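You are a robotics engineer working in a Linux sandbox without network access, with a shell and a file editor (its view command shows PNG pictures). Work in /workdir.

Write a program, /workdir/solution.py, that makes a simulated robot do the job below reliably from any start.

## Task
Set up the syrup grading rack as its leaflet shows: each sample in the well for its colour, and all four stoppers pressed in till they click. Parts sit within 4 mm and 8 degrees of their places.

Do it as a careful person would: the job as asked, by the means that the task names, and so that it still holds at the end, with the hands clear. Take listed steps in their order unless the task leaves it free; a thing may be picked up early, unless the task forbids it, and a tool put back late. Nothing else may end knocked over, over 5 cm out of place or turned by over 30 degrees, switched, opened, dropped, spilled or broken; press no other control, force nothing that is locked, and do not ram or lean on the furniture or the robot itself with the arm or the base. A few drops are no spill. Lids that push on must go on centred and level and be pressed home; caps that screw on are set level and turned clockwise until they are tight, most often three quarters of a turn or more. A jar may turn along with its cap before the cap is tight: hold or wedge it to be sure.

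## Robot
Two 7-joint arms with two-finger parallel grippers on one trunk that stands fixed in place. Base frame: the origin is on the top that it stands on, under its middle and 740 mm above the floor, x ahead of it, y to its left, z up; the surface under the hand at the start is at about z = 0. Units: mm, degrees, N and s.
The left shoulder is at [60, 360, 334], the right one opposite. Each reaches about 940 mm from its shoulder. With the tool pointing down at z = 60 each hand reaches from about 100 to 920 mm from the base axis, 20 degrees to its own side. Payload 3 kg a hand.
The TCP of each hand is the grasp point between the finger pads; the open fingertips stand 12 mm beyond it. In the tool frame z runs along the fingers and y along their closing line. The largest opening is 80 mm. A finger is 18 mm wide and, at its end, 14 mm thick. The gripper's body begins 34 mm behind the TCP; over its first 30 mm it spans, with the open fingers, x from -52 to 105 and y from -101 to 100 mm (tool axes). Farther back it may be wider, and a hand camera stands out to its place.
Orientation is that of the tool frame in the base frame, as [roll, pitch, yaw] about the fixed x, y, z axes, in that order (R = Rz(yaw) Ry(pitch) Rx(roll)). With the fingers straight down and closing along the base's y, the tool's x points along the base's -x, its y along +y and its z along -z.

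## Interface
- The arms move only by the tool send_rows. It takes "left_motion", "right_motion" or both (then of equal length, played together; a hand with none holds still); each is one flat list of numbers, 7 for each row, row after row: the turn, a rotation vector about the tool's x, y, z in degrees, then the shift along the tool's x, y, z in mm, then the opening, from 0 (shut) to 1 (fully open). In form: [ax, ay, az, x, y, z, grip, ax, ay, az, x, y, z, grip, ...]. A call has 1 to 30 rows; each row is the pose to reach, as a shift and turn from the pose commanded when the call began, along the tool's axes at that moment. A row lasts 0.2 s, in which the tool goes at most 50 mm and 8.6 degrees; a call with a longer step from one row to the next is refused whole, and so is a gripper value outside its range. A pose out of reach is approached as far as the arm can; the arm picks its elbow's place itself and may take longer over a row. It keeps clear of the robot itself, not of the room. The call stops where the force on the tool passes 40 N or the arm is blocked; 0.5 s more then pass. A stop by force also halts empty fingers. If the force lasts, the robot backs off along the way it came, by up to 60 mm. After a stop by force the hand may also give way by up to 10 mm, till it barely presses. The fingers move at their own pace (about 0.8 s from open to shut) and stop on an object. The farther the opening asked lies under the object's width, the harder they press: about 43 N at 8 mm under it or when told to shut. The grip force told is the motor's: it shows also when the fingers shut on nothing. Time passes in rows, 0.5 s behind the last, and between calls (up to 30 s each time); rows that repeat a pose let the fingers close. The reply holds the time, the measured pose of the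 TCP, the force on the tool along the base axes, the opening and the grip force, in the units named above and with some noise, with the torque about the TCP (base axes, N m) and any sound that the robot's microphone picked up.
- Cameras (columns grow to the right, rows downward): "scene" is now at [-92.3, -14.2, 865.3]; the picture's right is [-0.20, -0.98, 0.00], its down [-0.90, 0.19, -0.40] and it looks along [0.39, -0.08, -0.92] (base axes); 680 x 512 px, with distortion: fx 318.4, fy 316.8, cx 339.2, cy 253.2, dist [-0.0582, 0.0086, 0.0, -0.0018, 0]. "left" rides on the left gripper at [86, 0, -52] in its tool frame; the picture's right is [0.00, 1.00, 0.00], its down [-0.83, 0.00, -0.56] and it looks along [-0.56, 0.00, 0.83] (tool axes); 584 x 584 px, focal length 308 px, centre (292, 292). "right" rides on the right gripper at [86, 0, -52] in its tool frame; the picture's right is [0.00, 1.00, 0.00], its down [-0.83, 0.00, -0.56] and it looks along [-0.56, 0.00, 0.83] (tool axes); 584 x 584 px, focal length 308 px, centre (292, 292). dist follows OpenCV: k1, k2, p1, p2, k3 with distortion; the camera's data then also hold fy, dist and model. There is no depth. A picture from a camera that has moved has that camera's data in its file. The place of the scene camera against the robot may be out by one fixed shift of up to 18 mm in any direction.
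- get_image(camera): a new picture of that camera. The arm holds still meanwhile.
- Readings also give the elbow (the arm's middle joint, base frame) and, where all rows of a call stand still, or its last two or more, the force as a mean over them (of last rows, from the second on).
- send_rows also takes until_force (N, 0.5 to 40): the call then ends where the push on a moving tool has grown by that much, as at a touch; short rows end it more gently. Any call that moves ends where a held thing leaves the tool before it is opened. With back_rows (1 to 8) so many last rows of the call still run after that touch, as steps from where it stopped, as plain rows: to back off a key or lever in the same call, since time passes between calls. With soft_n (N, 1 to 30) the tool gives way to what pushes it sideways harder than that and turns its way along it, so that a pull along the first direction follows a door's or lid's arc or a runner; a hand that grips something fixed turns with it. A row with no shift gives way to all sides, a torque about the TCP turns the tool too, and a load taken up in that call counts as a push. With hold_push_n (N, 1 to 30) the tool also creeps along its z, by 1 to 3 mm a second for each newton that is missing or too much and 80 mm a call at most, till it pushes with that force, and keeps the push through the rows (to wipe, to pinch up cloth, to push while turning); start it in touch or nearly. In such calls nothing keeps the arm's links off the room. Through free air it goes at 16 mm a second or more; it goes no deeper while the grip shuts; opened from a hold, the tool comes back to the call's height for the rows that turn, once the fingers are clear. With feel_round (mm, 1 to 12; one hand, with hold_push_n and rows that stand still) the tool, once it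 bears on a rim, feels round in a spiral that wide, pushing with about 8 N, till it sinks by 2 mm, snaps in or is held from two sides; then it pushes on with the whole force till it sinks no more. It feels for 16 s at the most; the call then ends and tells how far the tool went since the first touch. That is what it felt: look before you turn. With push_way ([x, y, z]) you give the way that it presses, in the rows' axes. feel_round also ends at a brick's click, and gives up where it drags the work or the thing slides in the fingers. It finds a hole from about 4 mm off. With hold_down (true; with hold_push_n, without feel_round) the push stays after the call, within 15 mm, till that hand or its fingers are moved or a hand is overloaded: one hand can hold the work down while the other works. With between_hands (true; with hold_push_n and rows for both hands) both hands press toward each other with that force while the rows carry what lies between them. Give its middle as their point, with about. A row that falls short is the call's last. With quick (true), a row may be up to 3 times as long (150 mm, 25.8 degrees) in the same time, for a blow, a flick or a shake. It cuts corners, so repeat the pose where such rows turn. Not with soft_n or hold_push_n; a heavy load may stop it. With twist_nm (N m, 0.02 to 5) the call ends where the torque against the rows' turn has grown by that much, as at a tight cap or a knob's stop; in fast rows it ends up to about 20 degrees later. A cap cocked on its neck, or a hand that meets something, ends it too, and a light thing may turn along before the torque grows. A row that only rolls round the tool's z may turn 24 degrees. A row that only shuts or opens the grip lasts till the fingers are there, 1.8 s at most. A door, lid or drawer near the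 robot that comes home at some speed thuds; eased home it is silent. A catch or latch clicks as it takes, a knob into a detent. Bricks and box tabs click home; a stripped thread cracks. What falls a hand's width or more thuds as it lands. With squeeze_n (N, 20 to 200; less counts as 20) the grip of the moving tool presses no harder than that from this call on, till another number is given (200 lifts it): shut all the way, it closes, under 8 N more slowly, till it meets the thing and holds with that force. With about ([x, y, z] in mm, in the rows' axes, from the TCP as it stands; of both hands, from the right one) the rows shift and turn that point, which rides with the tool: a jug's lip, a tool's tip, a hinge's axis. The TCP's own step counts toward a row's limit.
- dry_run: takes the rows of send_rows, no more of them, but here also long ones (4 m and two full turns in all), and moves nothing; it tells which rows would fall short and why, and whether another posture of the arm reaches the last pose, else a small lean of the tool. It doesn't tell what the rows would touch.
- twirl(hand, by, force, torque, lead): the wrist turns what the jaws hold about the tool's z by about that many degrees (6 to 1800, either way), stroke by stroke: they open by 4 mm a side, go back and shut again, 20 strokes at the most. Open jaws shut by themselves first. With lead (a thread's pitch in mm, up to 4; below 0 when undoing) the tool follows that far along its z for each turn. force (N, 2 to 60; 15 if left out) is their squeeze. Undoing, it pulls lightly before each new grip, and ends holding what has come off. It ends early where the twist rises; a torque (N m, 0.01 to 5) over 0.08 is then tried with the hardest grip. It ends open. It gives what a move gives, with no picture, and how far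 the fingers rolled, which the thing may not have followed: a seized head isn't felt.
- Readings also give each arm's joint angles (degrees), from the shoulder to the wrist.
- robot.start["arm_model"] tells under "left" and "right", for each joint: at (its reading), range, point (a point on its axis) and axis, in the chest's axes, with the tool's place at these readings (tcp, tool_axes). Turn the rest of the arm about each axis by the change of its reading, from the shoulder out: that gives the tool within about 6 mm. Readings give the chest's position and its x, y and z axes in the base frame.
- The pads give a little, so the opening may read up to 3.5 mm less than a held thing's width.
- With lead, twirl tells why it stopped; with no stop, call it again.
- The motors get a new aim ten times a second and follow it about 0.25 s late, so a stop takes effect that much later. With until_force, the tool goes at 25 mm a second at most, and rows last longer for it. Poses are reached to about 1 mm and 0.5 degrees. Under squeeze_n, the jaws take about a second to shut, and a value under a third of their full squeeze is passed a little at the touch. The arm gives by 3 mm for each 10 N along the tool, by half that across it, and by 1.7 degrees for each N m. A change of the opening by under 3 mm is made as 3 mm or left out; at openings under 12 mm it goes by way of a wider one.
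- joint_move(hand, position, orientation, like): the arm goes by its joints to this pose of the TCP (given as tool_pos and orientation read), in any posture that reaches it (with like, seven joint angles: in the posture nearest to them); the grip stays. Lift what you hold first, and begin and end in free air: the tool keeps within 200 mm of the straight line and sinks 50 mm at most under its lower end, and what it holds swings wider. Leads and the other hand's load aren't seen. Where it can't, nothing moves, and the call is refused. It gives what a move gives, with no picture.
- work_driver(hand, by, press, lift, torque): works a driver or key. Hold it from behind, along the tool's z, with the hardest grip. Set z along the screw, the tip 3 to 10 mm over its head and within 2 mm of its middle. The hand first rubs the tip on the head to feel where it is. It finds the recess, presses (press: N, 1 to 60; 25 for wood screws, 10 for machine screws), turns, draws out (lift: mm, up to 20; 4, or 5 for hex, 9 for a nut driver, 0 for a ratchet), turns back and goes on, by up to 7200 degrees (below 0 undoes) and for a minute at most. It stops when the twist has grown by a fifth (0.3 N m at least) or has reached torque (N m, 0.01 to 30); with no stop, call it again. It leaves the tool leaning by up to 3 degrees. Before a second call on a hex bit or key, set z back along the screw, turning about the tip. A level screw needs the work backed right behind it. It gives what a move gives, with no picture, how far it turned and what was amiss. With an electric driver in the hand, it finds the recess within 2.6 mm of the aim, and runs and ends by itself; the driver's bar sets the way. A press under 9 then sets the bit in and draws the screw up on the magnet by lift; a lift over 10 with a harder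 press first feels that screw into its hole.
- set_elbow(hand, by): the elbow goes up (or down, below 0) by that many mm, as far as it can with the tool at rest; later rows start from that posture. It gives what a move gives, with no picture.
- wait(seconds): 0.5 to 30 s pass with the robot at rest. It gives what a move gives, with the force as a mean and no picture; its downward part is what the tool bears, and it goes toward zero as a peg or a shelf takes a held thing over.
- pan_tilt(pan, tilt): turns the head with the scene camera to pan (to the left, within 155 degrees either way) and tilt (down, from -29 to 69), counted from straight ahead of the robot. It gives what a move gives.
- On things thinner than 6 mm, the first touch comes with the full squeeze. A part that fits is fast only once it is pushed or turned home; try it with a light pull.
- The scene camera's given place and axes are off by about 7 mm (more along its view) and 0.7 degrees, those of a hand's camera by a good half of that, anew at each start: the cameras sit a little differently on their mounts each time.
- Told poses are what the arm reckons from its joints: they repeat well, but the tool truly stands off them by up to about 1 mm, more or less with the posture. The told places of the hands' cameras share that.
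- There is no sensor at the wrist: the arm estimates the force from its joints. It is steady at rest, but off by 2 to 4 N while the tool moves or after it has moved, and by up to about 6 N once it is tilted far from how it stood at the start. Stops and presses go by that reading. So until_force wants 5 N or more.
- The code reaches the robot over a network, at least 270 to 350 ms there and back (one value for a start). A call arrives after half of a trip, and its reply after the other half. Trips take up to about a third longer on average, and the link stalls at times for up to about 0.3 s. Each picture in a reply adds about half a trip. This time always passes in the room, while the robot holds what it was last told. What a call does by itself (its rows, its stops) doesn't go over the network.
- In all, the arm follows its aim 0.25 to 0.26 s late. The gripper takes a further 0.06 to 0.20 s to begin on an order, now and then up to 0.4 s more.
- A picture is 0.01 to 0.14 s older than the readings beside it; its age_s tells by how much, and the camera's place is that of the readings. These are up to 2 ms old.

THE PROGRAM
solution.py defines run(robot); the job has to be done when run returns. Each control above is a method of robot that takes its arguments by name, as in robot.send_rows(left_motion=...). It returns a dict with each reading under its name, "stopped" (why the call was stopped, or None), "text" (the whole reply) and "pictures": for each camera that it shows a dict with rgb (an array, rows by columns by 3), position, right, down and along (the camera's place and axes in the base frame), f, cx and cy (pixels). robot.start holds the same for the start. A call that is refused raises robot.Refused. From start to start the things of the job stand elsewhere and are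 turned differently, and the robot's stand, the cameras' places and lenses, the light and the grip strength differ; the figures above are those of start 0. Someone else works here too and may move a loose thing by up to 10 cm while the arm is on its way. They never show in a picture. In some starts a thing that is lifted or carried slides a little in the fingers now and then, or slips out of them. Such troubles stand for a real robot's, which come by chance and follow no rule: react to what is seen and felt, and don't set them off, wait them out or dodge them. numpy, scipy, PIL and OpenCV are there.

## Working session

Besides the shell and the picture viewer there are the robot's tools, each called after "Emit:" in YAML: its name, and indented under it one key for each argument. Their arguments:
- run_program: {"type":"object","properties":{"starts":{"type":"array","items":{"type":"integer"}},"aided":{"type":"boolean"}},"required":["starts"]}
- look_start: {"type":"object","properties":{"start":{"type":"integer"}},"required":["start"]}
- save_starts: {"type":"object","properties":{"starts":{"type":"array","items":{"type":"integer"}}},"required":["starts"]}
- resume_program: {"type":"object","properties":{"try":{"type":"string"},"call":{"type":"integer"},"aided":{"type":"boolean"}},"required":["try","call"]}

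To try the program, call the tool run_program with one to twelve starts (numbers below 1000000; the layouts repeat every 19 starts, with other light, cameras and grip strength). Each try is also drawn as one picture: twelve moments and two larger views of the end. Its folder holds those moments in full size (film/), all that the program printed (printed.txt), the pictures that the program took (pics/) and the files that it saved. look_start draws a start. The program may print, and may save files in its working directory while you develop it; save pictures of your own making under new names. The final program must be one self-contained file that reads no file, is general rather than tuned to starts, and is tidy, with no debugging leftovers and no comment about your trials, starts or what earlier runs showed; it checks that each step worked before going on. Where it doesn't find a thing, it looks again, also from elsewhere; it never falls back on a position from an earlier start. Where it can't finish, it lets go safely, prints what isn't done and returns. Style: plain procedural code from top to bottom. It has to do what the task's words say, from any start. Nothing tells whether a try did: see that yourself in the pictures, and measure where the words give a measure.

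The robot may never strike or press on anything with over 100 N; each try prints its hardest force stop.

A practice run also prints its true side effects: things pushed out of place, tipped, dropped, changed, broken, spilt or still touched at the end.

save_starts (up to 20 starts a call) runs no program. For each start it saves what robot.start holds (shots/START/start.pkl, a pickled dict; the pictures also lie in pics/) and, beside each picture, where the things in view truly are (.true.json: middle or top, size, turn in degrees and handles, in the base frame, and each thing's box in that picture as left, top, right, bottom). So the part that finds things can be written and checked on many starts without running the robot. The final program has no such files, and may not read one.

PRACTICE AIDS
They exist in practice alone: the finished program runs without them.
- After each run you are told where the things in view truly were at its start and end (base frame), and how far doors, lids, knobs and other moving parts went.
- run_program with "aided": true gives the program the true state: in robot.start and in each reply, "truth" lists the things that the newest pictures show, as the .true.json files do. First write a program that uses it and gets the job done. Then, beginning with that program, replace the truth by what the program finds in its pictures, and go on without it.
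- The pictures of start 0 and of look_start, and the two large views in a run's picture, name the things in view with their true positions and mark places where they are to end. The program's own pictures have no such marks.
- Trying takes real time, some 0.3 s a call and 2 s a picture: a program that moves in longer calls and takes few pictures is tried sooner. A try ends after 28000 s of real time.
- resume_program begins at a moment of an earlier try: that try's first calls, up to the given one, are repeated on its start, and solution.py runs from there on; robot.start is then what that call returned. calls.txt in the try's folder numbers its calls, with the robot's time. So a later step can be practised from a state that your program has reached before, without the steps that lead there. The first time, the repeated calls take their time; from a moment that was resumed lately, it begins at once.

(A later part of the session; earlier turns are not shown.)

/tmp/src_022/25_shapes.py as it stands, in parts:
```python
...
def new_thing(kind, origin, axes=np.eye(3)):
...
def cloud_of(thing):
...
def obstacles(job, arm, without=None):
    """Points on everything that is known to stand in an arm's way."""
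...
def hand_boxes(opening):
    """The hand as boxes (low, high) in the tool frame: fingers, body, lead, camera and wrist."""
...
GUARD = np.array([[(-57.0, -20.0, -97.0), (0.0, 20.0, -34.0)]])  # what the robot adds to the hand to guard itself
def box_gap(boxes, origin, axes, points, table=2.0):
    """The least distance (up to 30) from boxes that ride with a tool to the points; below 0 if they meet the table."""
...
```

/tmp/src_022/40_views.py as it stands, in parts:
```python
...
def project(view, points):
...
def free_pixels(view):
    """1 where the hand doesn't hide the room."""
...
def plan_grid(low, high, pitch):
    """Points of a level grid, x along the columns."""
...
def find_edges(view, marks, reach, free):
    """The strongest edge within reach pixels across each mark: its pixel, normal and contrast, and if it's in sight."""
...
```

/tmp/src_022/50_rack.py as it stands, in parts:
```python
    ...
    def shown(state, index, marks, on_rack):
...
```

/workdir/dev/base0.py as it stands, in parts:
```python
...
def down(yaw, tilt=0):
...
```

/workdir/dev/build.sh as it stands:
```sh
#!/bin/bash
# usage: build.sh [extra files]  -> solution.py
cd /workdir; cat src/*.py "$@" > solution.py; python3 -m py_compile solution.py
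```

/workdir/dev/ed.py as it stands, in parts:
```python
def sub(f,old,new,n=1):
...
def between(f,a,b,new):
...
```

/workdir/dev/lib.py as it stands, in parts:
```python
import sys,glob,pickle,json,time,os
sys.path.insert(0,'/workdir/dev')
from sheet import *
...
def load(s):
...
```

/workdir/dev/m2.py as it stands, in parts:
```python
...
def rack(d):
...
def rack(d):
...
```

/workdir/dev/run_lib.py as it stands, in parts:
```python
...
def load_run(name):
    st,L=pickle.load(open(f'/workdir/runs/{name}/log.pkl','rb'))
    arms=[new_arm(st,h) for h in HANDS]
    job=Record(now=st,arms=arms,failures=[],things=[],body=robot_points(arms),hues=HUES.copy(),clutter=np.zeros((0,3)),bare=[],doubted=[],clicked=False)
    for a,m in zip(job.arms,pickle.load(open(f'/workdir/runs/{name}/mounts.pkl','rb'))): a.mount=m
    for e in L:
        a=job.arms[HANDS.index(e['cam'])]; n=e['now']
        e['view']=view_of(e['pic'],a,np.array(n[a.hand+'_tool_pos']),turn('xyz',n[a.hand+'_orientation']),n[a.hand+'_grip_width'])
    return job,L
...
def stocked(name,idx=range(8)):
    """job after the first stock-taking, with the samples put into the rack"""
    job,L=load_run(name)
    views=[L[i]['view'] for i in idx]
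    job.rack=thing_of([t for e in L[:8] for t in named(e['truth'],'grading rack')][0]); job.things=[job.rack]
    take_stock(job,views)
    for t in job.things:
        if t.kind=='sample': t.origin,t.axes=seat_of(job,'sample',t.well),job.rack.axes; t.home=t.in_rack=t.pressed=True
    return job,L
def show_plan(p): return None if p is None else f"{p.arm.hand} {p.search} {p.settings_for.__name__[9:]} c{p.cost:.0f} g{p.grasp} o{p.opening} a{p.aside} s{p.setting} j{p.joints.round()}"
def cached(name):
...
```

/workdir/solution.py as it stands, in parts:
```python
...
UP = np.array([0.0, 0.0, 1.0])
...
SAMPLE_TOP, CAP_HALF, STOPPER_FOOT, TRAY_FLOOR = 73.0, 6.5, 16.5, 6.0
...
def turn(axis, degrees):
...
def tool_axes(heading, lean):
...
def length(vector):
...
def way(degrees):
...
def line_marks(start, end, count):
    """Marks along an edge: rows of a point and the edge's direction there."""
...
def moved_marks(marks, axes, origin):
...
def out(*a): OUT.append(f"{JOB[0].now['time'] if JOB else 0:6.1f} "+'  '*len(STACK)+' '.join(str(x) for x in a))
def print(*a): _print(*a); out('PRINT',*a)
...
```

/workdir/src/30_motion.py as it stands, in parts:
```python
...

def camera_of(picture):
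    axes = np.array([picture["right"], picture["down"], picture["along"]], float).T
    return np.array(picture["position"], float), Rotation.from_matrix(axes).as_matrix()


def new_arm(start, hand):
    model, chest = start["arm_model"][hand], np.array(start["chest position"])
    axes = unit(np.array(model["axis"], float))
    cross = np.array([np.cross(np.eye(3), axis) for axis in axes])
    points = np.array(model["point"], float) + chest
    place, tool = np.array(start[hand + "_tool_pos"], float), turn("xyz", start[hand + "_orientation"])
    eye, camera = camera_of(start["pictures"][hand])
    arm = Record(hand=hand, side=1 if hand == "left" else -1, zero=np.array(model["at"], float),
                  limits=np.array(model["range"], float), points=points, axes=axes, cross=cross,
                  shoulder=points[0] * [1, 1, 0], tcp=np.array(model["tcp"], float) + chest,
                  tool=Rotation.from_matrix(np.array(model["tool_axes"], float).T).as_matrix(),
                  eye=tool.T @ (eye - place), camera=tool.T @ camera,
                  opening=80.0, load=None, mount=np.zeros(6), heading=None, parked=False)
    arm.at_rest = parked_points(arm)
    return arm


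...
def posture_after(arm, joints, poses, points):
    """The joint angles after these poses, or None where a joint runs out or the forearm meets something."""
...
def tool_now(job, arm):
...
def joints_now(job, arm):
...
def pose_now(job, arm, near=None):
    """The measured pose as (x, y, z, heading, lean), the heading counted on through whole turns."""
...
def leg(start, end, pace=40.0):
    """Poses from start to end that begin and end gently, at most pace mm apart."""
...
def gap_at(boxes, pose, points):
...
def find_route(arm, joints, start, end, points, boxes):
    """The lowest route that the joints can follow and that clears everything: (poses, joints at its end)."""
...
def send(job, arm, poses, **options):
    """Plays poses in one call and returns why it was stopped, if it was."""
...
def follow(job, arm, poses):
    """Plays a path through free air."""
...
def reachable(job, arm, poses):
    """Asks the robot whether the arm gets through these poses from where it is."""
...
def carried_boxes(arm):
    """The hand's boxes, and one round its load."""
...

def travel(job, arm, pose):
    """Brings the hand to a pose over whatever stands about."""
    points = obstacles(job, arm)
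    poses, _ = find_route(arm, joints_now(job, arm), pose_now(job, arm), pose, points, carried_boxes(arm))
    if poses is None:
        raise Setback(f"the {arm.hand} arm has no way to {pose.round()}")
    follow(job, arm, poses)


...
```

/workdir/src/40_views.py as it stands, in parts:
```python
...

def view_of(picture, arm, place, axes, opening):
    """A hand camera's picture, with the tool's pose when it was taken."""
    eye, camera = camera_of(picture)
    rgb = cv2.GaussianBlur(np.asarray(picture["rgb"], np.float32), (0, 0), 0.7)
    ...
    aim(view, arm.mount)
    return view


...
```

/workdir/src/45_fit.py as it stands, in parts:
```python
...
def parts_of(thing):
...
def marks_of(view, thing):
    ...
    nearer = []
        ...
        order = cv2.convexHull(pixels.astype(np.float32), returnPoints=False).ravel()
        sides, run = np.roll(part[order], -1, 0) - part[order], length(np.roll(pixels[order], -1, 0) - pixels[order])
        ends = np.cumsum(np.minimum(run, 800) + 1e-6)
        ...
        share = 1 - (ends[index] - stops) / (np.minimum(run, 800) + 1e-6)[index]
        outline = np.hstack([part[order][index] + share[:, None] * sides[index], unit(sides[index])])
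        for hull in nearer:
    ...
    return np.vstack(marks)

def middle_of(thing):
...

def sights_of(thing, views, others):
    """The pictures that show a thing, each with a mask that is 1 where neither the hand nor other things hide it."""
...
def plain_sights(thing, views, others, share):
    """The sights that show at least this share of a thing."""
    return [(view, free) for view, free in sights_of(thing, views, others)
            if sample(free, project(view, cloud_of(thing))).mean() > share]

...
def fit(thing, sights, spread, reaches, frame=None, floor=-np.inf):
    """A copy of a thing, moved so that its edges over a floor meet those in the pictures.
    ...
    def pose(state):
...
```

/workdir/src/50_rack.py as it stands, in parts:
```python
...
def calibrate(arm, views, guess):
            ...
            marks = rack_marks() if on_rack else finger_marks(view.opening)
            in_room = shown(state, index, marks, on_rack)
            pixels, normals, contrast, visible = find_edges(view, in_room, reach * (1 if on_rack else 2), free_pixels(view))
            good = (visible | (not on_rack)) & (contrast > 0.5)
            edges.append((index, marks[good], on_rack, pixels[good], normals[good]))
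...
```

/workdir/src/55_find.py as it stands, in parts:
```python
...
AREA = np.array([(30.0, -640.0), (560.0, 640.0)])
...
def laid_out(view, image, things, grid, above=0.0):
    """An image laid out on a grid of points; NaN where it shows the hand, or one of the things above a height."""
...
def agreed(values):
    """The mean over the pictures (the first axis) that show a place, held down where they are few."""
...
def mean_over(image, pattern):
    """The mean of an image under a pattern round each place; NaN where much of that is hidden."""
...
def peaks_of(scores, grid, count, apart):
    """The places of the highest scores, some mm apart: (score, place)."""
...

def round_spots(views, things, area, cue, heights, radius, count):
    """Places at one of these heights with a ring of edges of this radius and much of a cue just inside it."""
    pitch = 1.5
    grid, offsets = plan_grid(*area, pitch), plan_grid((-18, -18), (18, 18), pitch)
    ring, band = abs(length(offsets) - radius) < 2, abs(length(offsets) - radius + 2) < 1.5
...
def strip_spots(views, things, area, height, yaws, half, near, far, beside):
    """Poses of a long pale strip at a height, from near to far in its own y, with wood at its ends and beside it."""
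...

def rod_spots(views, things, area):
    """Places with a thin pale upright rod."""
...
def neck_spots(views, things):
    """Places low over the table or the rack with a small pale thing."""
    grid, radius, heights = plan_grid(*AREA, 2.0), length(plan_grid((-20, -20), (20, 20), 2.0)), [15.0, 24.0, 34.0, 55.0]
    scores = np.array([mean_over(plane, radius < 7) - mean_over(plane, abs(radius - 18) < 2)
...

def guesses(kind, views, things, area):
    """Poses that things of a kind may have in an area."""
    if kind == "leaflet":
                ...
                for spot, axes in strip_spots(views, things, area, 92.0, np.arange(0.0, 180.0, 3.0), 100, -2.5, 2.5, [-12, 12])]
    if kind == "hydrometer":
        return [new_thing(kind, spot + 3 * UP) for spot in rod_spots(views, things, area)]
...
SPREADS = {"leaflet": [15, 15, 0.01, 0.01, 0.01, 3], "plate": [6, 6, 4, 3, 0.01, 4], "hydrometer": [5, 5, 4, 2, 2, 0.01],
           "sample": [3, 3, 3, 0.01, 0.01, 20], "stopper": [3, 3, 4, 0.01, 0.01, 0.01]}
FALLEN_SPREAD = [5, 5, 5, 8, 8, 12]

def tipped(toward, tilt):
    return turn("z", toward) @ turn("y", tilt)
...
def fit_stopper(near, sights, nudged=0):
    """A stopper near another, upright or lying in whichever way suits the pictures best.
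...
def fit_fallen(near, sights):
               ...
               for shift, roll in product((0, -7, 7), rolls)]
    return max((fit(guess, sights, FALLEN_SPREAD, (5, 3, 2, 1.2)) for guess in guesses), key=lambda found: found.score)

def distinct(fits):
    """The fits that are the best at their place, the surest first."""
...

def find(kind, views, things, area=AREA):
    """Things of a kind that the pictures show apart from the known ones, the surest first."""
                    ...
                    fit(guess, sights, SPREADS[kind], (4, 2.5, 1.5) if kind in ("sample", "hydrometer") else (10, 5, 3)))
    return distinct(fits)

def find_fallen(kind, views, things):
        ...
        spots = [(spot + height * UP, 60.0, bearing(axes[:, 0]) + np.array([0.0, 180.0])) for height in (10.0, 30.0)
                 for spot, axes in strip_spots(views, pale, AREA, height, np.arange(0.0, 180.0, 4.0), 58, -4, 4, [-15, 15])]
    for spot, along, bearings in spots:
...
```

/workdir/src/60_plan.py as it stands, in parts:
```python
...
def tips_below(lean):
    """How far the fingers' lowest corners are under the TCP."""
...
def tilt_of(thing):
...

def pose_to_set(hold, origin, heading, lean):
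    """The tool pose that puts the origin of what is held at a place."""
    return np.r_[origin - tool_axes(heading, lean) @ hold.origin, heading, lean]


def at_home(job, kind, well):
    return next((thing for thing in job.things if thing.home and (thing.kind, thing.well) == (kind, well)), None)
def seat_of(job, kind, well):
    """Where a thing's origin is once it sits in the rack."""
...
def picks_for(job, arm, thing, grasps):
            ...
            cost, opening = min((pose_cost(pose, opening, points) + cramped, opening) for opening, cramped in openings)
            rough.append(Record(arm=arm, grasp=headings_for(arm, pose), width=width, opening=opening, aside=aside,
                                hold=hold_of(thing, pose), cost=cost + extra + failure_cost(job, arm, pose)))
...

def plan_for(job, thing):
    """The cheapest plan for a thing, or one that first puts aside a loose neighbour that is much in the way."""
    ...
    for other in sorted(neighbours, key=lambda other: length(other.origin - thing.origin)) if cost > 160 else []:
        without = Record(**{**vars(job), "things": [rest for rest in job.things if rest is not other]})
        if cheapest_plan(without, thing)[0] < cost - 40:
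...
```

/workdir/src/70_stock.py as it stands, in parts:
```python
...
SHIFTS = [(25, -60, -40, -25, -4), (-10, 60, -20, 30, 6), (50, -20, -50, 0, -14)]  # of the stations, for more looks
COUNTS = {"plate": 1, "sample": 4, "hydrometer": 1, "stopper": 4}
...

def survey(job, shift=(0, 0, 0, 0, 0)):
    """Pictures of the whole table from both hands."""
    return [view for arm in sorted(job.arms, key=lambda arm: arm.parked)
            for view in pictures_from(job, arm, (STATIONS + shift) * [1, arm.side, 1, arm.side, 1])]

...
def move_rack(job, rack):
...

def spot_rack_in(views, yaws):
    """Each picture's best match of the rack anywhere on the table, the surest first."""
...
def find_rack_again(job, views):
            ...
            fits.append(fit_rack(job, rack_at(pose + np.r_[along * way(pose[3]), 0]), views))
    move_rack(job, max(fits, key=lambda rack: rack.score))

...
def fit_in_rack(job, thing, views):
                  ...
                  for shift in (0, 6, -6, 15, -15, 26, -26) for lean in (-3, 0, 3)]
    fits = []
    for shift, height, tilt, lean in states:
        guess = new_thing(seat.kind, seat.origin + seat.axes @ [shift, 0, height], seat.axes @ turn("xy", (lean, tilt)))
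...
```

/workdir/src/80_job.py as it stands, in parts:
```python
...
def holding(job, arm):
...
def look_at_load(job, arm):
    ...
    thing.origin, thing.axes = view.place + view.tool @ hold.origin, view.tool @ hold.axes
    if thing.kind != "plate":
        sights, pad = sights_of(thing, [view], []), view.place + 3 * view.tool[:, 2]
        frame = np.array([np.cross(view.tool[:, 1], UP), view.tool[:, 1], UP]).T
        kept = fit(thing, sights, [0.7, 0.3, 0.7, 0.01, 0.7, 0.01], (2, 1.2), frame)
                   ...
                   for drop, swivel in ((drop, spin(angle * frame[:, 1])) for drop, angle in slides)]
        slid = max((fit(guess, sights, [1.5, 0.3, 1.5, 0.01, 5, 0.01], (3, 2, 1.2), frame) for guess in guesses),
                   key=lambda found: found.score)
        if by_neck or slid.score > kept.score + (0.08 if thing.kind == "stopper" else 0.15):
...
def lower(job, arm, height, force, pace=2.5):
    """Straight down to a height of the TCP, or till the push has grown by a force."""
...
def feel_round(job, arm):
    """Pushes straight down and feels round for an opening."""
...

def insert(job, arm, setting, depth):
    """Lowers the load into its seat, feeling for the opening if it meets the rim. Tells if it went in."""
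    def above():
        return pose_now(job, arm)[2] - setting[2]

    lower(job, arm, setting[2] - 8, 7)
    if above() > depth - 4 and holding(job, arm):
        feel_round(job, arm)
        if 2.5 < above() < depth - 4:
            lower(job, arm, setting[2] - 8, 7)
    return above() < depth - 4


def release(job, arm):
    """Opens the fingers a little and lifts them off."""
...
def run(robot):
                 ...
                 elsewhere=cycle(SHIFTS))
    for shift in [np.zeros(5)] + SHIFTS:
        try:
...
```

```bash
cd /workdir && python3 - <<'E'
import sys; sys.path.insert(0,'dev')
from ed import *
E
cat dev/ed.py; for d in runs/0{15,16,17,18,19,20,21,22,23,24}_*; do [ -f $d/printed.txt ] && echo "$(basename $d): $(grep -v 'on purpose' $d/printed.txt | cut -c1-110 | sort | uniq -c | sort -rn | head -4 | tr '\n' '|' | tr -s ' ')"; done | cut -c1-330
```

```text
def sub(f,old,new,n=1):
    s=open('/workdir/src/'+f).read(); assert s.count(old)>=1,(f,old); open('/workdir/src/'+f,'w').write(s.replace(old,new) if n==0 else s.replace(old,new,n))
def between(f,a,b,new):
    s=open('/workdir/src/'+f).read(); i=s.index(a); j=s.index(b,i) if b else len(s); open('/workdir/src/'+f,'w').write(s[:i]+new+s[j:])
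015_start10: 
015_start11: 
015_start14: 
015_start15: 
015_start17: 
015_start18: 
015_start2: 
015_start3: 
015_start4: 
015_start6: 
015_start8: 
015_start9: 
016_start21:  1 the rack is set up| 1 the hydrometer: the hydrometer isn't home| 1 the backing plate: the plate slipped out of the fingers| 1 the backing plate: the plate isn't home|
016_start22:  3 the backing plate: the plate isn't home| 1 the backing plate: the right arm didn't get to [361. 78. 153. 235. 0.] (stopped in row 2 (right hand): the | 1 the backing plate: the rack isn't where it was| 1 the backing plate: the fingers didn't get hold of the plate|
017_start38:  1 the stopper of the dark sample: the fingers didn't get hold of the stopper| 1 the rack is set up|
017_start43:  1 the stopper of the dark sample: the fingers didn't get hold of the stopper| 1 the rack is set up|
017_start45:  3 the stopper of the dark sample: the left arm can't swing to [ 294. -464. 270.]: it found no way there; nothin| 3 the stopper of the amber sample: the left arm can't swing to [ 295. -462. 320.]: it found no way there; nothi| 2 the stopper of the dark sample: the left arm can't swing to [ 295. -464. 270.]: it found
017_start51:  7 the stopper of the very dark sample: the stopper isn't home| 1 the backing plate: the plate isn't home| 1 not done: the stopper of the very dark sample|
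017_start52:  1 not done: the stopper of the very dark sample|
017_start54:  6 the stopper of the very dark sample: neither hand gets at the stopper at [ 150. -403. 13.]| 1 the stopper of the very dark sample: the stopper has turned in the fingers| 1 not done: the stopper of the very dark sample|
018_start38:  1 right_tool_pos: [242.0, -293.7, 970.2]| 1 right_orientation: [-129.3, 37.8, -96.8]| 1 right_moment: [0.26, -0.04, 0.1]| 1 right_joint angles: [20.1, -42.0, 0.1, 72.0, -0.3, 90.1, -44.7]|
019_start38:  1 time: 371.1| 1 right| 1 left_tool_pos: [201.3, -291.4, 25.0]| 1 left_orientation: [179.9, 8.9, -5.2]|
020_start38:  1 [ 201.4 -291.6 65.1 -184.8 -9. ] [([202.0, -224.0, 12.0], 180), ([174.0, -360.0, 12.0], 0)]| 1 [ 201.2 -291.8 55.5 -184.7 -9. ] [([202.0, -224.0, 12.0], 180), ([174.0, -360.0, 12.0], 0)]| 1 [ 201.2 -291.8 30.7 -184.7 -9. ] [([202.0, -224.0, 12.0], 180), ([174.0, -360.0, 12.0], 0)]| 1 [ 201.2 -291.4 24.1 -185.2 -8
021_start38:  1 192|
022_start22:  1 the rack is set up|
022_start38:  1 the rack is set up| 1 the golden sample: the sample doesn't go in|
022_start45:  9 the very dark sample: no sample for it is in sight| 9 the golden sample: no sample for it is in sight| 8 the dark sample: neither hand gets at the sample at [ 312. -136. 6.]| 8 the amber sample: no sample for it is in sight|
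022_start51:  1 the rack is set up|
022_start52:  1 the rack is set up|
022_start54:  1 the rack is set up| 1 the backing plate: the plate isn't home|
023_start60:  3 the dark sample: no grasp of the sample is in reach| 2 the dark sample: neither hand gets at the sample at [308. 333. 21.]| 1 the dark sample: the right arm didn't get to [211. 187. 136. 124. 18.] (None)| 1 setting the load down right here: the right arm didn't get to [211. 187. 166. 124. 18.] (None)|
024_start61:  2 the hydrometer: the hydrometer has turned in the fingers| 2 the hydrometer: neither hand gets at the hydrometer at [ 369. -111. 13.]| 2 the amber sample: neither hand gets at the sample at [314. 259. 32.]| 2 the amber sample: neither hand gets at the sample at [314. 259. 31.]|
024_start65:  4 the golden sample: neither hand gets at the sample at [325. 185. 17.]| 2 the very dark sample: neither hand gets at the sample at [455. 122. 15.]| 2 the amber sample: neither hand gets at the sample at [262. -6. 15.]| 1 the very dark sample: neither hand gets at the sample at [456. 122. 14.]|
```

```bash
cd /workdir && cp -r src /tmp/src_before_tidy && python3 - <<'E'
import sys,re,glob; sys.path.insert(0,'dev')
from ed import *
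# hydrometer seen end-on; stricter insertion test
sub('80_job.py','''    if thing.kind != "plate":
        sights, pad = sights_of(thing, [view], []), view.place + 3 * view.tool[:, 2]
''','''    sights, pad = plain_sights(thing, [view], [], 0.55), view.place + 3 * view.tool[:, 2]
    if sights and thing.kind != "plate":
''')
between('80_job.py','def insert(','def release(','''def insert(job, arm, setting, depth):
    """Lowers the load into its seat, feeling for the opening if it meets the rim. Tells if it went in."""
    def share_left():
        return (pose_now(job, arm)[2] - setting[2]) / depth

    lower(job, arm, setting[2] - 8, 7)
    if share_left() > 0.62 and holding(job, arm):
        feel_round(job, arm)
        if 2.5 / depth < share_left() < 0.8:
            lower(job, arm, setting[2] - 8, 7)
    return share_left() < 0.62


''')
# the search area is always the same
s=open('src/55_find.py').read()
s=s.replace('things, area, ','things, ').replace('things, area)','things)').replace('things, area=AREA)','things)').replace('pale, AREA, ','pale, ').replace('plan_grid(*area,','plan_grid(*AREA,').replace('may have in an area.','may have.')
open('src/55_find.py','w').write(s)
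E
grep -n "area" src/*.py; awk 'length>120{print FILENAME":"FNR": "$0}' src/*.py; python3 -m pyflakes --version; grep -n "\breach\b" src/*.py | cut -c1-150 | grep -v '"""'
```

```text
src/25_shapes.py:44:     return Record(kind=kind, origin=np.array(origin, float), axes=axes, well=0, in_rack=False, pressed=False, home=False)
src/30_motion.py:326:     poses, after = find_route(arm, joints_now(job, arm), pose_now(job, arm), pose, obstacles(job, arm), carried_boxes(arm))
src/45_fit.py:88:         if (middle - view.eye) @ view.axes[:, 2] > 30 and sample(free_pixels(view), project(view, cloud_of(thing))).any():
src/45_fit.py:144:             in_room, pixels_per_mm = moved_marks(marks, found.axes, found.origin), view.focal / length(found.origin - view.eye)
src/50_rack.py:68:             pixels, normals, contrast, visible = find_edges(view, in_room, reach * (1 if on_rack else 2), free_pixels(view))
src/55_find.py:84:     return [agreed(np.array([laid_out(*cue, grid + height * UP) for cue in cues])).astype(np.float32) for height in heights]
src/55_find.py:93:         inside, ends = [(abs(x) > a) & (abs(x) < b) & (y >= near) & (y <= far) for a, b in ((-1, half), (half + 4, half + 24))]
src/55_find.py:105:     return [spot for _, spot in peaks_of(mean_over(plane, radius < 3.5) - mean_over(plane, abs(radius - 12) < 2), grid, 4, 15)]
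src/55_find.py:110:     grid, radius, heights = plan_grid(*AREA, 2.0), length(plan_grid((-20, -20), (20, 20), 2.0)), [15.0, 24.0, 34.0, 55.0]
src/55_find.py:120:         return [new_thing(kind, *pose) for pose in strip_spots(views, things, 0.0, np.arange(-120.0, -59.0, 2.0), 210, 2, 16, [-9])]
src/55_find.py:123:                 for spot, axes in strip_spots(views, things, 92.0, np.arange(0.0, 180.0, 3.0), 100, -2.5, 2.5, [-12, 12])]
src/55_find.py:133: SPREADS = {"leaflet": [15, 15, 0.01, 0.01, 0.01, 3], "plate": [6, 6, 4, 3, 0.01, 4], "hydrometer": [5, 5, 4, 2, 2, 0.01],
src/55_find.py:145:     thing.origin = (middle - middle_of(thing)) * [1, 1, 0] + (TRAY_FLOOR / 2 - np.vstack(parts_of(thing))[:, 2].min()) * UP
src/55_find.py:168:     """A sample or the hydrometer that lies about as given, rolled and shifted along its length as suits the pictures."""
src/55_find.py:190:                     fit(guess, sights, SPREADS[kind], (4, 2.5, 1.5) if kind in ("sample", "hydrometer") else (10, 5, 3)))
src/55_find.py:205:         rough = max((fit(guess, sights, FALLEN_SPREAD, (7, 4, 2.5)) for guess in guesses), key=lambda found: found.score)
src/60_plan.py:29:              "stopper": [(any_way, 0.0, 5.5, 23.0, 0.0), (any_way, 0.0, 2.5, 23.0, 6.0)][:1 if search == "sweep" else 2],
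src/60_plan.py:46:             grasps.append((np.r_[spot[:2], tips + tips_below(lean), heading, lean], width, abs(aside), cost + abs(aside)))
src/60_plan.py:90:     return [(pose_to_set(hold, seat_of(job, thing.kind, thing.well), yaw + angle, lean), 0.0) for angle in range(0, 360, step)]
src/60_plan.py:147:         if box_gap(GUARD, pose[:3], axes, job.body, -np.inf) > 1 and box_gap(hand_boxes(0)[6:], pose[:3], axes, cloud_of(thing)) > 3:
src/60_plan.py:245:     neighbours = [other for other in job.things if other.kind in ("sample", "stopper", "hydrometer") and not other.in_rack
src/60_plan.py:246:                   and other is not thing and length(other.origin - thing.origin) < (70 if other.kind == "stopper" else 170)]
src/70_stock.py:4: STATIONS = np.array([(343, 380, 322, 0, 20), (430, 250, 322, 0, 20), (330, 250, 322, 0, 32), (343, 120, 322, 0, 20)], float)
src/70_stock.py:93:         states = [(0, 0, 0, 0), (0, 9, 0, 0), (0, 0.5, 180, 0)] + [(0, 5, *(30 * way(angle)[:2])) for angle in (0, 90, 180, 270)]
src/70_stock.py:209:         if length(thing.origin - seat_of(job, thing.kind, thing.well)) < 30 and tilt_of(thing) < 15 + 180 * (thing.kind == "stopper"):
src/80_job.py:15:                     and posture_after(arm, joints_now(job, arm), poses, points) is not None and reachable(job, arm, poses):
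src/80_job.py:44:         if other.kind in COUNTS and other is not thing and not other.in_rack and length(other.origin - thing.origin) < 200:
src/80_job.py:85:     follow(job, arm, leg(pose_now(job, arm), plan.out[-1]) + [pose for pose in plan.out[::-1] if pose[2] > start[2]] + [start])
src/80_job.py:139:     send(job, arm, [pose_now(job, arm)] * 3, hold_push_n=10, feel_round=4, push_way=(-UP @ tool_now(job, arm)[1]).tolist())
src/30_motion.py:319:def reach(job, arm, pose):
src/30_motion.py:325:        raise Setback(f"the {arm.hand} arm can't reach {pose.round()}")
src/40_views.py:66:def find_edges(view, marks, reach, free):
src/40_views.py:70:    normals, steps = along[:, ::-1] * [1, -1], np.arange(-reach - 1, reach + 1.1, 0.5)
src/40_views.py:75:    peaks = here * (here >= before) * (here > after) / (1 + (steps[2:-2] / reach) ** 2)
src/45_fit.py:140:    for reach in (*reaches, 0.0):
src/45_fit.py:145:            pixels, normals, contrast, visible = find_edges(view, in_room, max(2.0, round(reach * pixels_per_mm)), free)
src/45_fit.py:149:        if reach:
src/45_fit.py:150:            state = solve(misfit, state, np.zeros(6), spread, 0.5 + reach * 0.4, 2)
src/50_rack.py:63:    for reach in (5.0, 3.0, 3.0, 2.0, 1.5):
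src/50_rack.py:65:        for (index, (view, _)), on_rack in product(enumerate(seen), (True, False) if reach < 5 else (True,)):
src/50_rack.py:68:            pixels, normals, contrast, visible = find_edges(view, in_room, reach * (1 if on_rack else 2), free_pixels(view))
src/50_rack.py:71:        state = solve(edge_errors, state, start, spread, reach / 3)
src/60_plan.py:26:    # Each hold: headings, a point on the thing's axis, how far the fingertips reach under it, width and cost.
src/60_plan.py:183:    slants = [reach * way(grasp[3] + angle) for reach in (45, 95) for angle in (0, 180, 45, -45, 135, -135, 90, -90)]
src/70_stock.py:14:            reach(job, arm, pose)
src/80_job.py:10:    over_it = [np.r_[reach * way(hover[3]) + height * UP, 0, 0] for reach, height in ((80, 40), (60, 90), (0, 70))]
src/80_job.py:74:    raise Setback(f"no grasp of the {wanted.kind} is in reach")
src/80_job.py:169:    reach(job, arm, shifted(pose, 30 * UP))
python3.13: No module named pyflakes
```

```bash
cd /workdir && python3 - <<'E'
import sys,re,glob; sys.path.insert(0,'dev')
from ed import *
for f in glob.glob('src/*.py'):
    s=open(f).read()
    s=re.sub(r'(?<![\w"])sample\(','values_at(',s); s=re.sub(r'\breach\(job','go_over(job',s)
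    s=re.sub(r'\bfacing\(','with_normal(',s)
    open(f,'w').write(s)
sub('30_motion.py','def go_over(','def bring_hand(');
for f in ('70_stock.py','80_job.py'): sub(f,'go_over(','bring_hand(',0)
sub('25_shapes.py','''axes=axes, well=0, in_rack=False, pressed=False, home=False)''','''axes=axes, well=0,
                  in_rack=False, pressed=False, home=False)''')
between('30_motion.py','    arm = Record(hand=hand','    arm.at_rest','''    arm = Record(hand=hand, side=1 if hand == "left" else -1, zero=np.array(model["at"], float),
                 limits=np.array(model["range"], float), points=points, axes=axes, cross=cross,
                 shoulder=points[0] * [1, 1, 0], tcp=np.array(model["tcp"], float) + chest,
                 tool=Rotation.from_matrix(np.array(model["tool_axes"], float).T).as_matrix(),
                 opening=80.0, load=None, mount=np.zeros(6), heading=None, parked=False)
''')
sub('30_motion.py','''    place, tool = np.array(start[hand + "_tool_pos"], float), turn("xyz", start[hand + "_orientation"])
    eye, camera = camera_of(start["pictures"][hand])
''','')
sub('30_motion.py','''def camera_of(picture):
    axes = np.array([picture["right"], picture["down"], picture["along"]], float).T
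    return np.array(picture["position"], float), Rotation.from_matrix(axes).as_matrix()


''','')
sub('40_views.py','''def view_of(''','''def camera_of(picture):
    axes = np.array([picture["right"], picture["down"], picture["along"]], float).T
    return np.array(picture["position"], float), Rotation.from_matrix(axes).as_matrix()


def view_of(''')
sub('30_motion.py','''    poses, after = find_route(arm, joints_now(job, arm), pose_now(job, arm), pose, obstacles(job, arm), carried_boxes(arm))
''','''    poses, after = route_to(job, arm, pose)
''')
between('30_motion.py','def travel(','    if poses is None:','''def route_to(job, arm, pose):
    return find_route(arm, joints_now(job, arm), pose_now(job, arm), pose, obstacles(job, arm), carried_boxes(arm))


def travel(job, arm, pose):
    """Brings the hand to a pose over whatever stands about."""
    poses, _ = route_to(job, arm, pose)
''')
sub('45_fit.py','''        if (middle - view.eye) @ view.axes[:, 2] > 30 and values_at(free_pixels(view), project(view, cloud_of(thing))).any():
''','''        if (middle - view.eye) @ view.axes[:, 2] > 30 and share_shown(thing, view, free_pixels(view)) > 0:
''')
sub('45_fit.py','''def sights_of(''','''def share_shown(thing, view, free):
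    return values_at(free, project(view, cloud_of(thing))).mean()


def sights_of(''')
sub('45_fit.py','''    return [(view, free) for view, free in sights_of(thing, views, others)
            if values_at(free, project(view, cloud_of(thing))).mean() > share]''','''    return [sight for sight in sights_of(thing, views, others) if share_shown(thing, *sight) > share]''')
sub('45_fit.py','''            in_room, pixels_per_mm = moved_marks(marks, found.axes, found.origin), view.focal / length(found.origin - view.eye)
''','''            in_room = moved_marks(marks, found.axes, found.origin)
            pixels_per_mm = view.focal / length(found.origin - view.eye)
''')
between('45_fit.py','    shoulder = [with_normal','    rings = [with','''    shoulder = [with_normal(line_marks(*(15.1 * way(angle) + end * way(angle + 90) + 50.4 * UP for end in (-10, 10)), 10),
                            way(angle) + 0.1 * UP) for angle in (0.0, 90.0, 180.0, 270.0)]
''')
sub('50_rack.py','''            in_room = shown(state, index, marks, on_rack)
            pixels, normals, contrast, visible = find_edges(view, in_room, reach * (1 if on_rack else 2), free_pixels(view))
''','''            pixels, normals, contrast, visible = find_edges(view, shown(state, index, marks, on_rack),
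                                                            reach if on_rack else 2 * reach, free_pixels(view))
''')
sub('55_find.py','''    return [agreed(np.array([laid_out(*cue, grid + height * UP) for cue in cues])).astype(np.float32) for height in heights]''','''    return [agreed(np.array([laid_out(*cue, grid + height * UP) for cue in cues])).astype(np.float32)
            for height in heights]''')
sub('55_find.py','''        inside, ends = [(abs(x) > a) & (abs(x) < b) & (y >= near) & (y <= far) for a, b in ((-1, half), (half + 4, half + 24))]
''','''        strip = (y >= near) & (y <= far)
        inside, ends = strip & (abs(x) < half), strip & (abs(abs(x) - half - 14) < 10)
''')
sub('55_find.py','''    return [spot for _, spot in peaks_of(mean_over(plane, radius < 3.5) - mean_over(plane, abs(radius - 12) < 2), grid, 4, 15)]''','''    scores = mean_over(plane, radius < 3.5) - mean_over(plane, abs(radius - 12) < 2)
    return [spot for _, spot in peaks_of(scores, grid, 4, 15)]''')
sub('55_find.py','''    grid, radius, heights = plan_grid(*AREA, 2.0), length(plan_grid((-20, -20), (20, 20), 2.0)), [15.0, 24.0, 34.0, 55.0]
''','''    grid, radius = plan_grid(*AREA, 2.0), length(plan_grid((-20, -20), (20, 20), 2.0))
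    heights = [15.0, 24.0, 34.0, 55.0]
''')
between('55_find.py','def guesses(','    if kind == "hydrometer":','''def first_guesses(kind, views, things):
    """Poses that things of a kind may have."""
    if kind == "leaflet":
        poses = strip_spots(views, things, 0.0, np.arange(-120.0, -59.0, 2.0), 210, 2, 16, [-9])
        return [new_thing(kind, spot, axes) for spot, axes in poses]
    if kind == "plate":
        poses = strip_spots(views, things, 92.0, np.arange(0.0, 180.0, 3.0), 100, -2.5, 2.5, [-12, 12])
        return [new_thing(kind, spot + 3 * UP, axes) for spot, axes in poses]
''')
between('55_find.py','SPREADS = {','FALLEN_SPREAD','''SPREADS = {"leaflet": [15, 15, 0.01, 0.01, 0.01, 3], "plate": [6, 6, 4, 3, 0.01, 4],
           "hydrometer": [5, 5, 4, 2, 2, 0.01], "sample": [3, 3, 3, 0.01, 0.01, 20],
           "stopper": [3, 3, 4, 0.01, 0.01, 0.01]}
''')
sub('55_find.py','''    thing.origin = (middle - middle_of(thing)) * [1, 1, 0] + (TRAY_FLOOR / 2 - np.vstack(parts_of(thing))[:, 2].min()) * UP
''','''    lowest = np.vstack(parts_of(thing))[:, 2].min()
    thing.origin = (middle - middle_of(thing)) * [1, 1, 0] + (TRAY_FLOOR / 2 - lowest) * UP
''')
sub('55_find.py','"""A sample or the hydrometer that lies about as given, rolled and shifted along its length as suits the pictures."""','"""A sample or the hydrometer that lies about as given, rolled and shifted as suits the pictures best."""')
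sub('55_find.py','''    return max((fit(guess, sights, FALLEN_SPREAD, (5, 3, 2, 1.2)) for guess in guesses), key=lambda found: found.score)''','''    return best_of(fit(guess, sights, FALLEN_SPREAD, (5, 3, 2, 1.2)) for guess in guesses)''')
sub('55_find.py','''max((fit(guess, sights, FALLEN_SPREAD, (7, 4, 2.5)) for guess in guesses), key=lambda found: found.score)''','''best_of(fit(guess, sights, FALLEN_SPREAD, (7, 4, 2.5)) for guess in guesses)''')
sub('55_find.py','def tipped(','''def best_of(fits):
    return max(fits, key=lambda found: found.score)


def tipped(''')
between('55_find.py','    fits = []\n    for guess in guesses(','    return distinct(fits)','''    fits, reaches = [], (4, 2.5, 1.5) if kind in ("sample", "hydrometer") else (10, 5, 3)
    for guess in first_guesses(kind, views, things):
        sights = sights_of(guess, views, things)
        fits.append(fit_stopper(guess, sights) if kind == "stopper" else fit(guess, sights, SPREADS[kind], reaches))
''')
sub('70_stock.py','move_rack(job, max(fits, key=lambda rack: rack.score))','move_rack(job, best_of(fits))')
sub('80_job.py','''        slid = max((fit(guess, sights, [1.5, 0.3, 1.5, 0.01, 5, 0.01], (3, 2, 1.2), frame) for guess in guesses),
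                   key=lambda found: found.score)''','''        slid = best_of(fit(guess, sights, [1.5, 0.3, 1.5, 0.01, 5, 0.01], (3, 2, 1.2), frame) for guess in guesses)''')
sub('60_plan.py','''"stopper": [(any_way, 0.0, 5.5, 23.0, 0.0), (any_way, 0.0, 2.5, 23.0, 6.0)][:1 if search == "sweep" else 2],''','''"stopper": [(any_way, 0.0, 5.5, 23.0, 0.0)] + [(any_way, 0.0, 2.5, 23.0, 6.0)] * (search != "sweep"),''')
sub('60_plan.py','''            grasps.append((np.r_[spot[:2], tips + tips_below(lean), heading, lean], width, abs(aside), cost + abs(aside)))
''','''            pose = np.r_[spot[:2], tips + tips_below(lean), heading, lean]
            grasps.append((pose, width, abs(aside), cost + abs(aside)))
''')
sub('60_plan.py','''def pose_to_set(hold, origin, heading, lean):
    """The tool pose that puts the origin of what is held at a place."""
    return np.r_[origin - tool_axes(heading, lean) @ hold.origin, heading, lean]


''','')
sub('60_plan.py','''    return [(pose_to_set(hold, seat_of(job, thing.kind, thing.well), yaw + angle, lean), 0.0) for angle in range(0, 360, step)]''','''    seat = seat_of(job, thing.kind, thing.well)
    return [(np.r_[seat - tool_axes(heading, lean) @ hold.origin, heading, lean], 0.0)
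            for heading in yaw + np.arange(0, 360, step)]''')
sub('60_plan.py','''        if box_gap(GUARD, pose[:3], axes, job.body, -np.inf) > 1 and box_gap(hand_boxes(0)[6:], pose[:3], axes, cloud_of(thing)) > 3:
''','''        if box_gap(GUARD, pose[:3], axes, job.body, -np.inf) > 1 \\
                and box_gap(hand_boxes(0)[6:], pose[:3], axes, cloud_of(thing)) > 3:
''')
between('60_plan.py','    neighbours = [other for other','        without = Record','''    apart = {"sample": 170, "hydrometer": 170, "stopper": 70}
    neighbours = [other for other in job.things if other is not thing and not other.in_rack and cost > 160
                  and length(other.origin - thing.origin) < apart.get(other.kind, 0)]
    for other in sorted(neighbours, key=lambda other: length(other.origin - thing.origin)):
''')
sub('60_plan.py','[reach * way(grasp[3] + angle) for reach in (45, 95)','[far * way(grasp[3] + angle) for far in (45, 95)')
sub('70_stock.py','''STATIONS = np.array([(343, 380, 322, 0, 20), (430, 250, 322, 0, 20), (330, 250, 322, 0, 32), (343, 120, 322, 0, 20)], float)
''','''# The left hand's poses for pictures of the table. The right hand mirrors them.
STATIONS = np.array([(343, 380, 322, 0, 20), (430, 250, 322, 0, 20), (330, 250, 322, 0, 32), (343, 120, 322, 0, 20)])
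''')
sub('70_stock.py','def survey(job, shift=(0, 0, 0, 0, 0)):','def survey(job, shift=0):')
sub('70_stock.py','(STATIONS + shift) * [1, arm.side, 1, arm.side, 1]','(STATIONS + shift) * [1.0, arm.side, 1, arm.side, 1]')
sub('80_job.py','[np.zeros(5)] + SHIFTS','[0] + SHIFTS')
sub('70_stock.py','''        states = [(0, 0, 0, 0), (0, 9, 0, 0), (0, 0.5, 180, 0)] + [(0, 5, *(30 * way(angle)[:2])) for angle in (0, 90, 180, 270)]
''','''        states = [(0, 0, 0, 0), (0, 9, 0, 0), (0, 0.5, 180, 0),
                  (0, 5, 30, 0), (0, 5, 0, 30), (0, 5, -30, 0), (0, 5, 0, -30)]
''')
sub('70_stock.py','''        if length(thing.origin - seat_of(job, thing.kind, thing.well)) < 30 and tilt_of(thing) < 15 + 180 * (thing.kind == "stopper"):
''','''        at_seat = length(thing.origin - seat_of(job, thing.kind, thing.well)) < 30
        if at_seat and (thing.kind == "stopper" or tilt_of(thing) < 15):
''')
sub('80_job.py','''            if all(gap_at(boxes, pose, points) > 6 for pose in poses) \\
                    and posture_after(arm, joints_now(job, arm), poses, points) is not None and reachable(job, arm, poses):
''','''            if all(gap_at(boxes, pose, points) > 6 for pose in poses) \\
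                    and posture_after(arm, joints_now(job, arm), poses, points) is not None \\
                    and reachable(job, arm, poses):
''')
sub('80_job.py','[np.r_[reach * way(hover[3]) + height * UP, 0, 0] for reach, height in','[np.r_[ahead * way(hover[3]) + height * UP, 0, 0] for ahead, height in')
sub('80_job.py','''        if other.kind in COUNTS and other is not thing and not other.in_rack and length(other.origin - thing.origin) < 200:
''','''        loose = other.kind in COUNTS and not other.in_rack
        if loose and other is not thing and length(other.origin - thing.origin) < 200:
''')
sub('80_job.py','''    follow(job, arm, leg(pose_now(job, arm), plan.out[-1]) + [pose for pose in plan.out[::-1] if pose[2] > start[2]] + [start])
''','''    way_in = [pose for pose in plan.out[::-1] if pose[2] > start[2]] + [start]
    follow(job, arm, leg(pose_now(job, arm), plan.out[-1]) + way_in)
''')
sub('80_job.py','''    send(job, arm, [pose_now(job, arm)] * 3, hold_push_n=10, feel_round=4, push_way=(-UP @ tool_now(job, arm)[1]).tolist())
''','''    down = -UP @ tool_now(job, arm)[1]
    send(job, arm, [pose_now(job, arm)] * 3, hold_push_n=10, feel_round=4, push_way=down.tolist())
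''')
E
awk 'length>120{print FILENAME":"FNR": "$0}' src/*.py; grep -n "arm.eye\|arm.camera" src/*.py dev/*.py | head; sed -i 's/\bsample(/values_at(/g' dev/t_*.py dev/run_lib.py dev/lib.py; dev/build.sh
cat > dev/lint.py <<'E'
import ast,sys,builtins,re
src=open('/workdir/solution.py').read(); t=ast.parse(src)
top={n.name for n in t.body if isinstance(n,(ast.FunctionDef,ast.ClassDef))}
for n in t.body:
    if isinstance(n,ast.Assign):
        top|={x.id for tg in n.targets for x in ast.walk(tg) if isinstance(x,ast.Name)}
    if isinstance(n,(ast.Import,ast.ImportFrom)): top|={(a.asname or a.name) for a in n.names}
loads=[x.id for x in ast.walk(t) if isinstance(x,ast.Name) and isinstance(x.ctx,ast.Load)]
print('unused top',[n for n in top if n not in loads])
for f in t.body:
    if isinstance(f,ast.FunctionDef):
        st={x.id for x in ast.walk(f) if isinstance(x,ast.Name) and isinstance(x.ctx,ast.Store)}|{a.arg for x in ast.walk(f) if isinstance(x,ast.arguments) for a in x.args+([x.kwarg] if x.kwarg else [])+([x.vararg] if x.vararg else [])}|{x.name for x in ast.walk(f) if isinstance(x,(ast.FunctionDef,ast.ExceptHandler)) and x is not f and x.name}
        ld={x.id for x in ast.walk(f) if isinstance(x,ast.Name) and isinstance(x.ctx,ast.Load)}
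        for k,v in (('unused',st-ld-{'_'}),('shadow',st&top),('undefined',ld-st-top-set(dir(builtins)))):
            if v: print(f.name,k,v)
attrs_set={k.arg for x in ast.walk(t) if isinstance(x,ast.Call) and getattr(x.func,'id','')=='Record' for k in x.keywords if k.arg}|{x.attr for x in ast.walk(t) if isinstance(x,ast.Attribute) and isinstance(x.ctx,ast.Store)}
print('attrs never read',attrs_set-{x.attr for x in ast.walk(t) if isinstance(x,ast.Attribute) and isinstance(x.ctx,ast.Load)})
print(len(src.split('\n')),'lines; long:',[i+1 for i,l in enumerate(src.split('\n')) if len(l)>120])
E
python3 dev/lint.py
```

```text
src/45_fit.py:12:     shoulder = [with_normal(line_marks(*(15.1 * way(angle) + end * way(angle + 90) + 50.4 * UP for end in (-10, 10)), 10),
unused top []
marks_of shadow {'run'}
attrs never read {'aside'}
1909 lines; long: [637]
```

```bash
cd /workdir && python3 - <<'E'
import sys,re,glob; sys.path.insert(0,'dev')
from ed import *
between('45_fit.py','    shoulder = [with_normal','    rings = [with','''    side = with_normal(line_marks((15.1, -10, 50.4), (15.1, 10, 50.4), 10), (1, 0, 0.1))
    shoulder = [(side.reshape(-1, 3) @ turn("z", angle).T).reshape(-1, 9) for angle in (0, 90, 180, 270)]
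''')
between('45_fit.py','        sides, run = np.roll','        outline = np.hstack','''        sides = np.roll(part[order], -1, 0) - part[order]
        spans = np.minimum(length(np.roll(pixels[order], -1, 0) - pixels[order]), 800) + 1e-6
        ends = np.cumsum(spans)
        stops = np.linspace(0, ends[-1], int(np.clip(ends[-1] / 3, 16, 40 + ends[-1] / 10)), endpoint=False) + 1e-7
        index = np.searchsorted(ends, stops)
        share = 1 - (ends[index] - stops) / spans[index]
''')
sub('60_plan.py','opening=opening, aside=aside,','opening=opening,')
E
sed -i 's/ a{p.aside}//' dev/x_log.py dev/run_lib.py; dev/build.sh; python3 dev/lint.py
cat > /tmp/reg.py <<'E'
import sys; sys.path.insert(0,'/workdir/dev')
import glob,pickle,time
import numpy as np
def env(d):
    g={}
    for f in sorted(glob.glob(d+'/*.py')): exec(compile(open(f).read(),f,'exec'),g)
    return g
res=[]
for d in ('/tmp/src_before_tidy','/workdir/src'):
    g=env(d); name='022_start52'
    st,L=pickle.load(open(f'/workdir/runs/{name}/log.pkl','rb'))
    arms=[g['new_arm'](st,h) for h in g['HANDS']]
    job=g['Record'](now=st,arms=arms,failures=[],things=[],body=g['robot_points'](arms),hues=g['HUES'].copy(),clutter=np.zeros((0,3)),bare=[],doubted=[],clicked=False)
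    for a,m in zip(arms,pickle.load(open(f'/workdir/runs/{name}/mounts.pkl','rb'))): a.mount=m
    V=[]
    for e in L[:8]:
        a=arms[g['HANDS'].index(e['cam'])]; n=e['now']
        V.append(g['view_of'](e['pic'],a,np.array(n[a.hand+'_tool_pos']),g['turn']('xyz',n[a.hand+'_orientation']),n[a.hand+'_grip_width']))
    t0=time.time()
    sc,pose=g['spot_rack_in'](V,np.arange(0,360,4.))[0]; job.rack=g['rack_at'](pose); job.things=[job.rack]
    print(g['take_stock'](job,V),time.time()-t0)
    p=g['plan_for'](job,[t for t in job.things if t.kind=='sample'][0])
    res.append((np.array([np.r_[t.origin,t.well] for t in job.things]),p.grasp,p.setting,g['SHAPES']['sample'].creases))
for a,b in zip(*res): print(np.abs(a-b).max())
E
OMP_NUM_THREADS=1 python3 /tmp/reg.py
```

```text
unused top ['run']
attrs never read set()
1910 lines; long: []
True 9.29134750366211
True 9.295236825942993
5.4427573559223674e-12
7.275957614183426e-12
5.684341886080802e-14
1.7763568394002505e-15
```

```bash
cd /workdir && dev/build.sh dev/x_log.py
```

```text
(no output)
```

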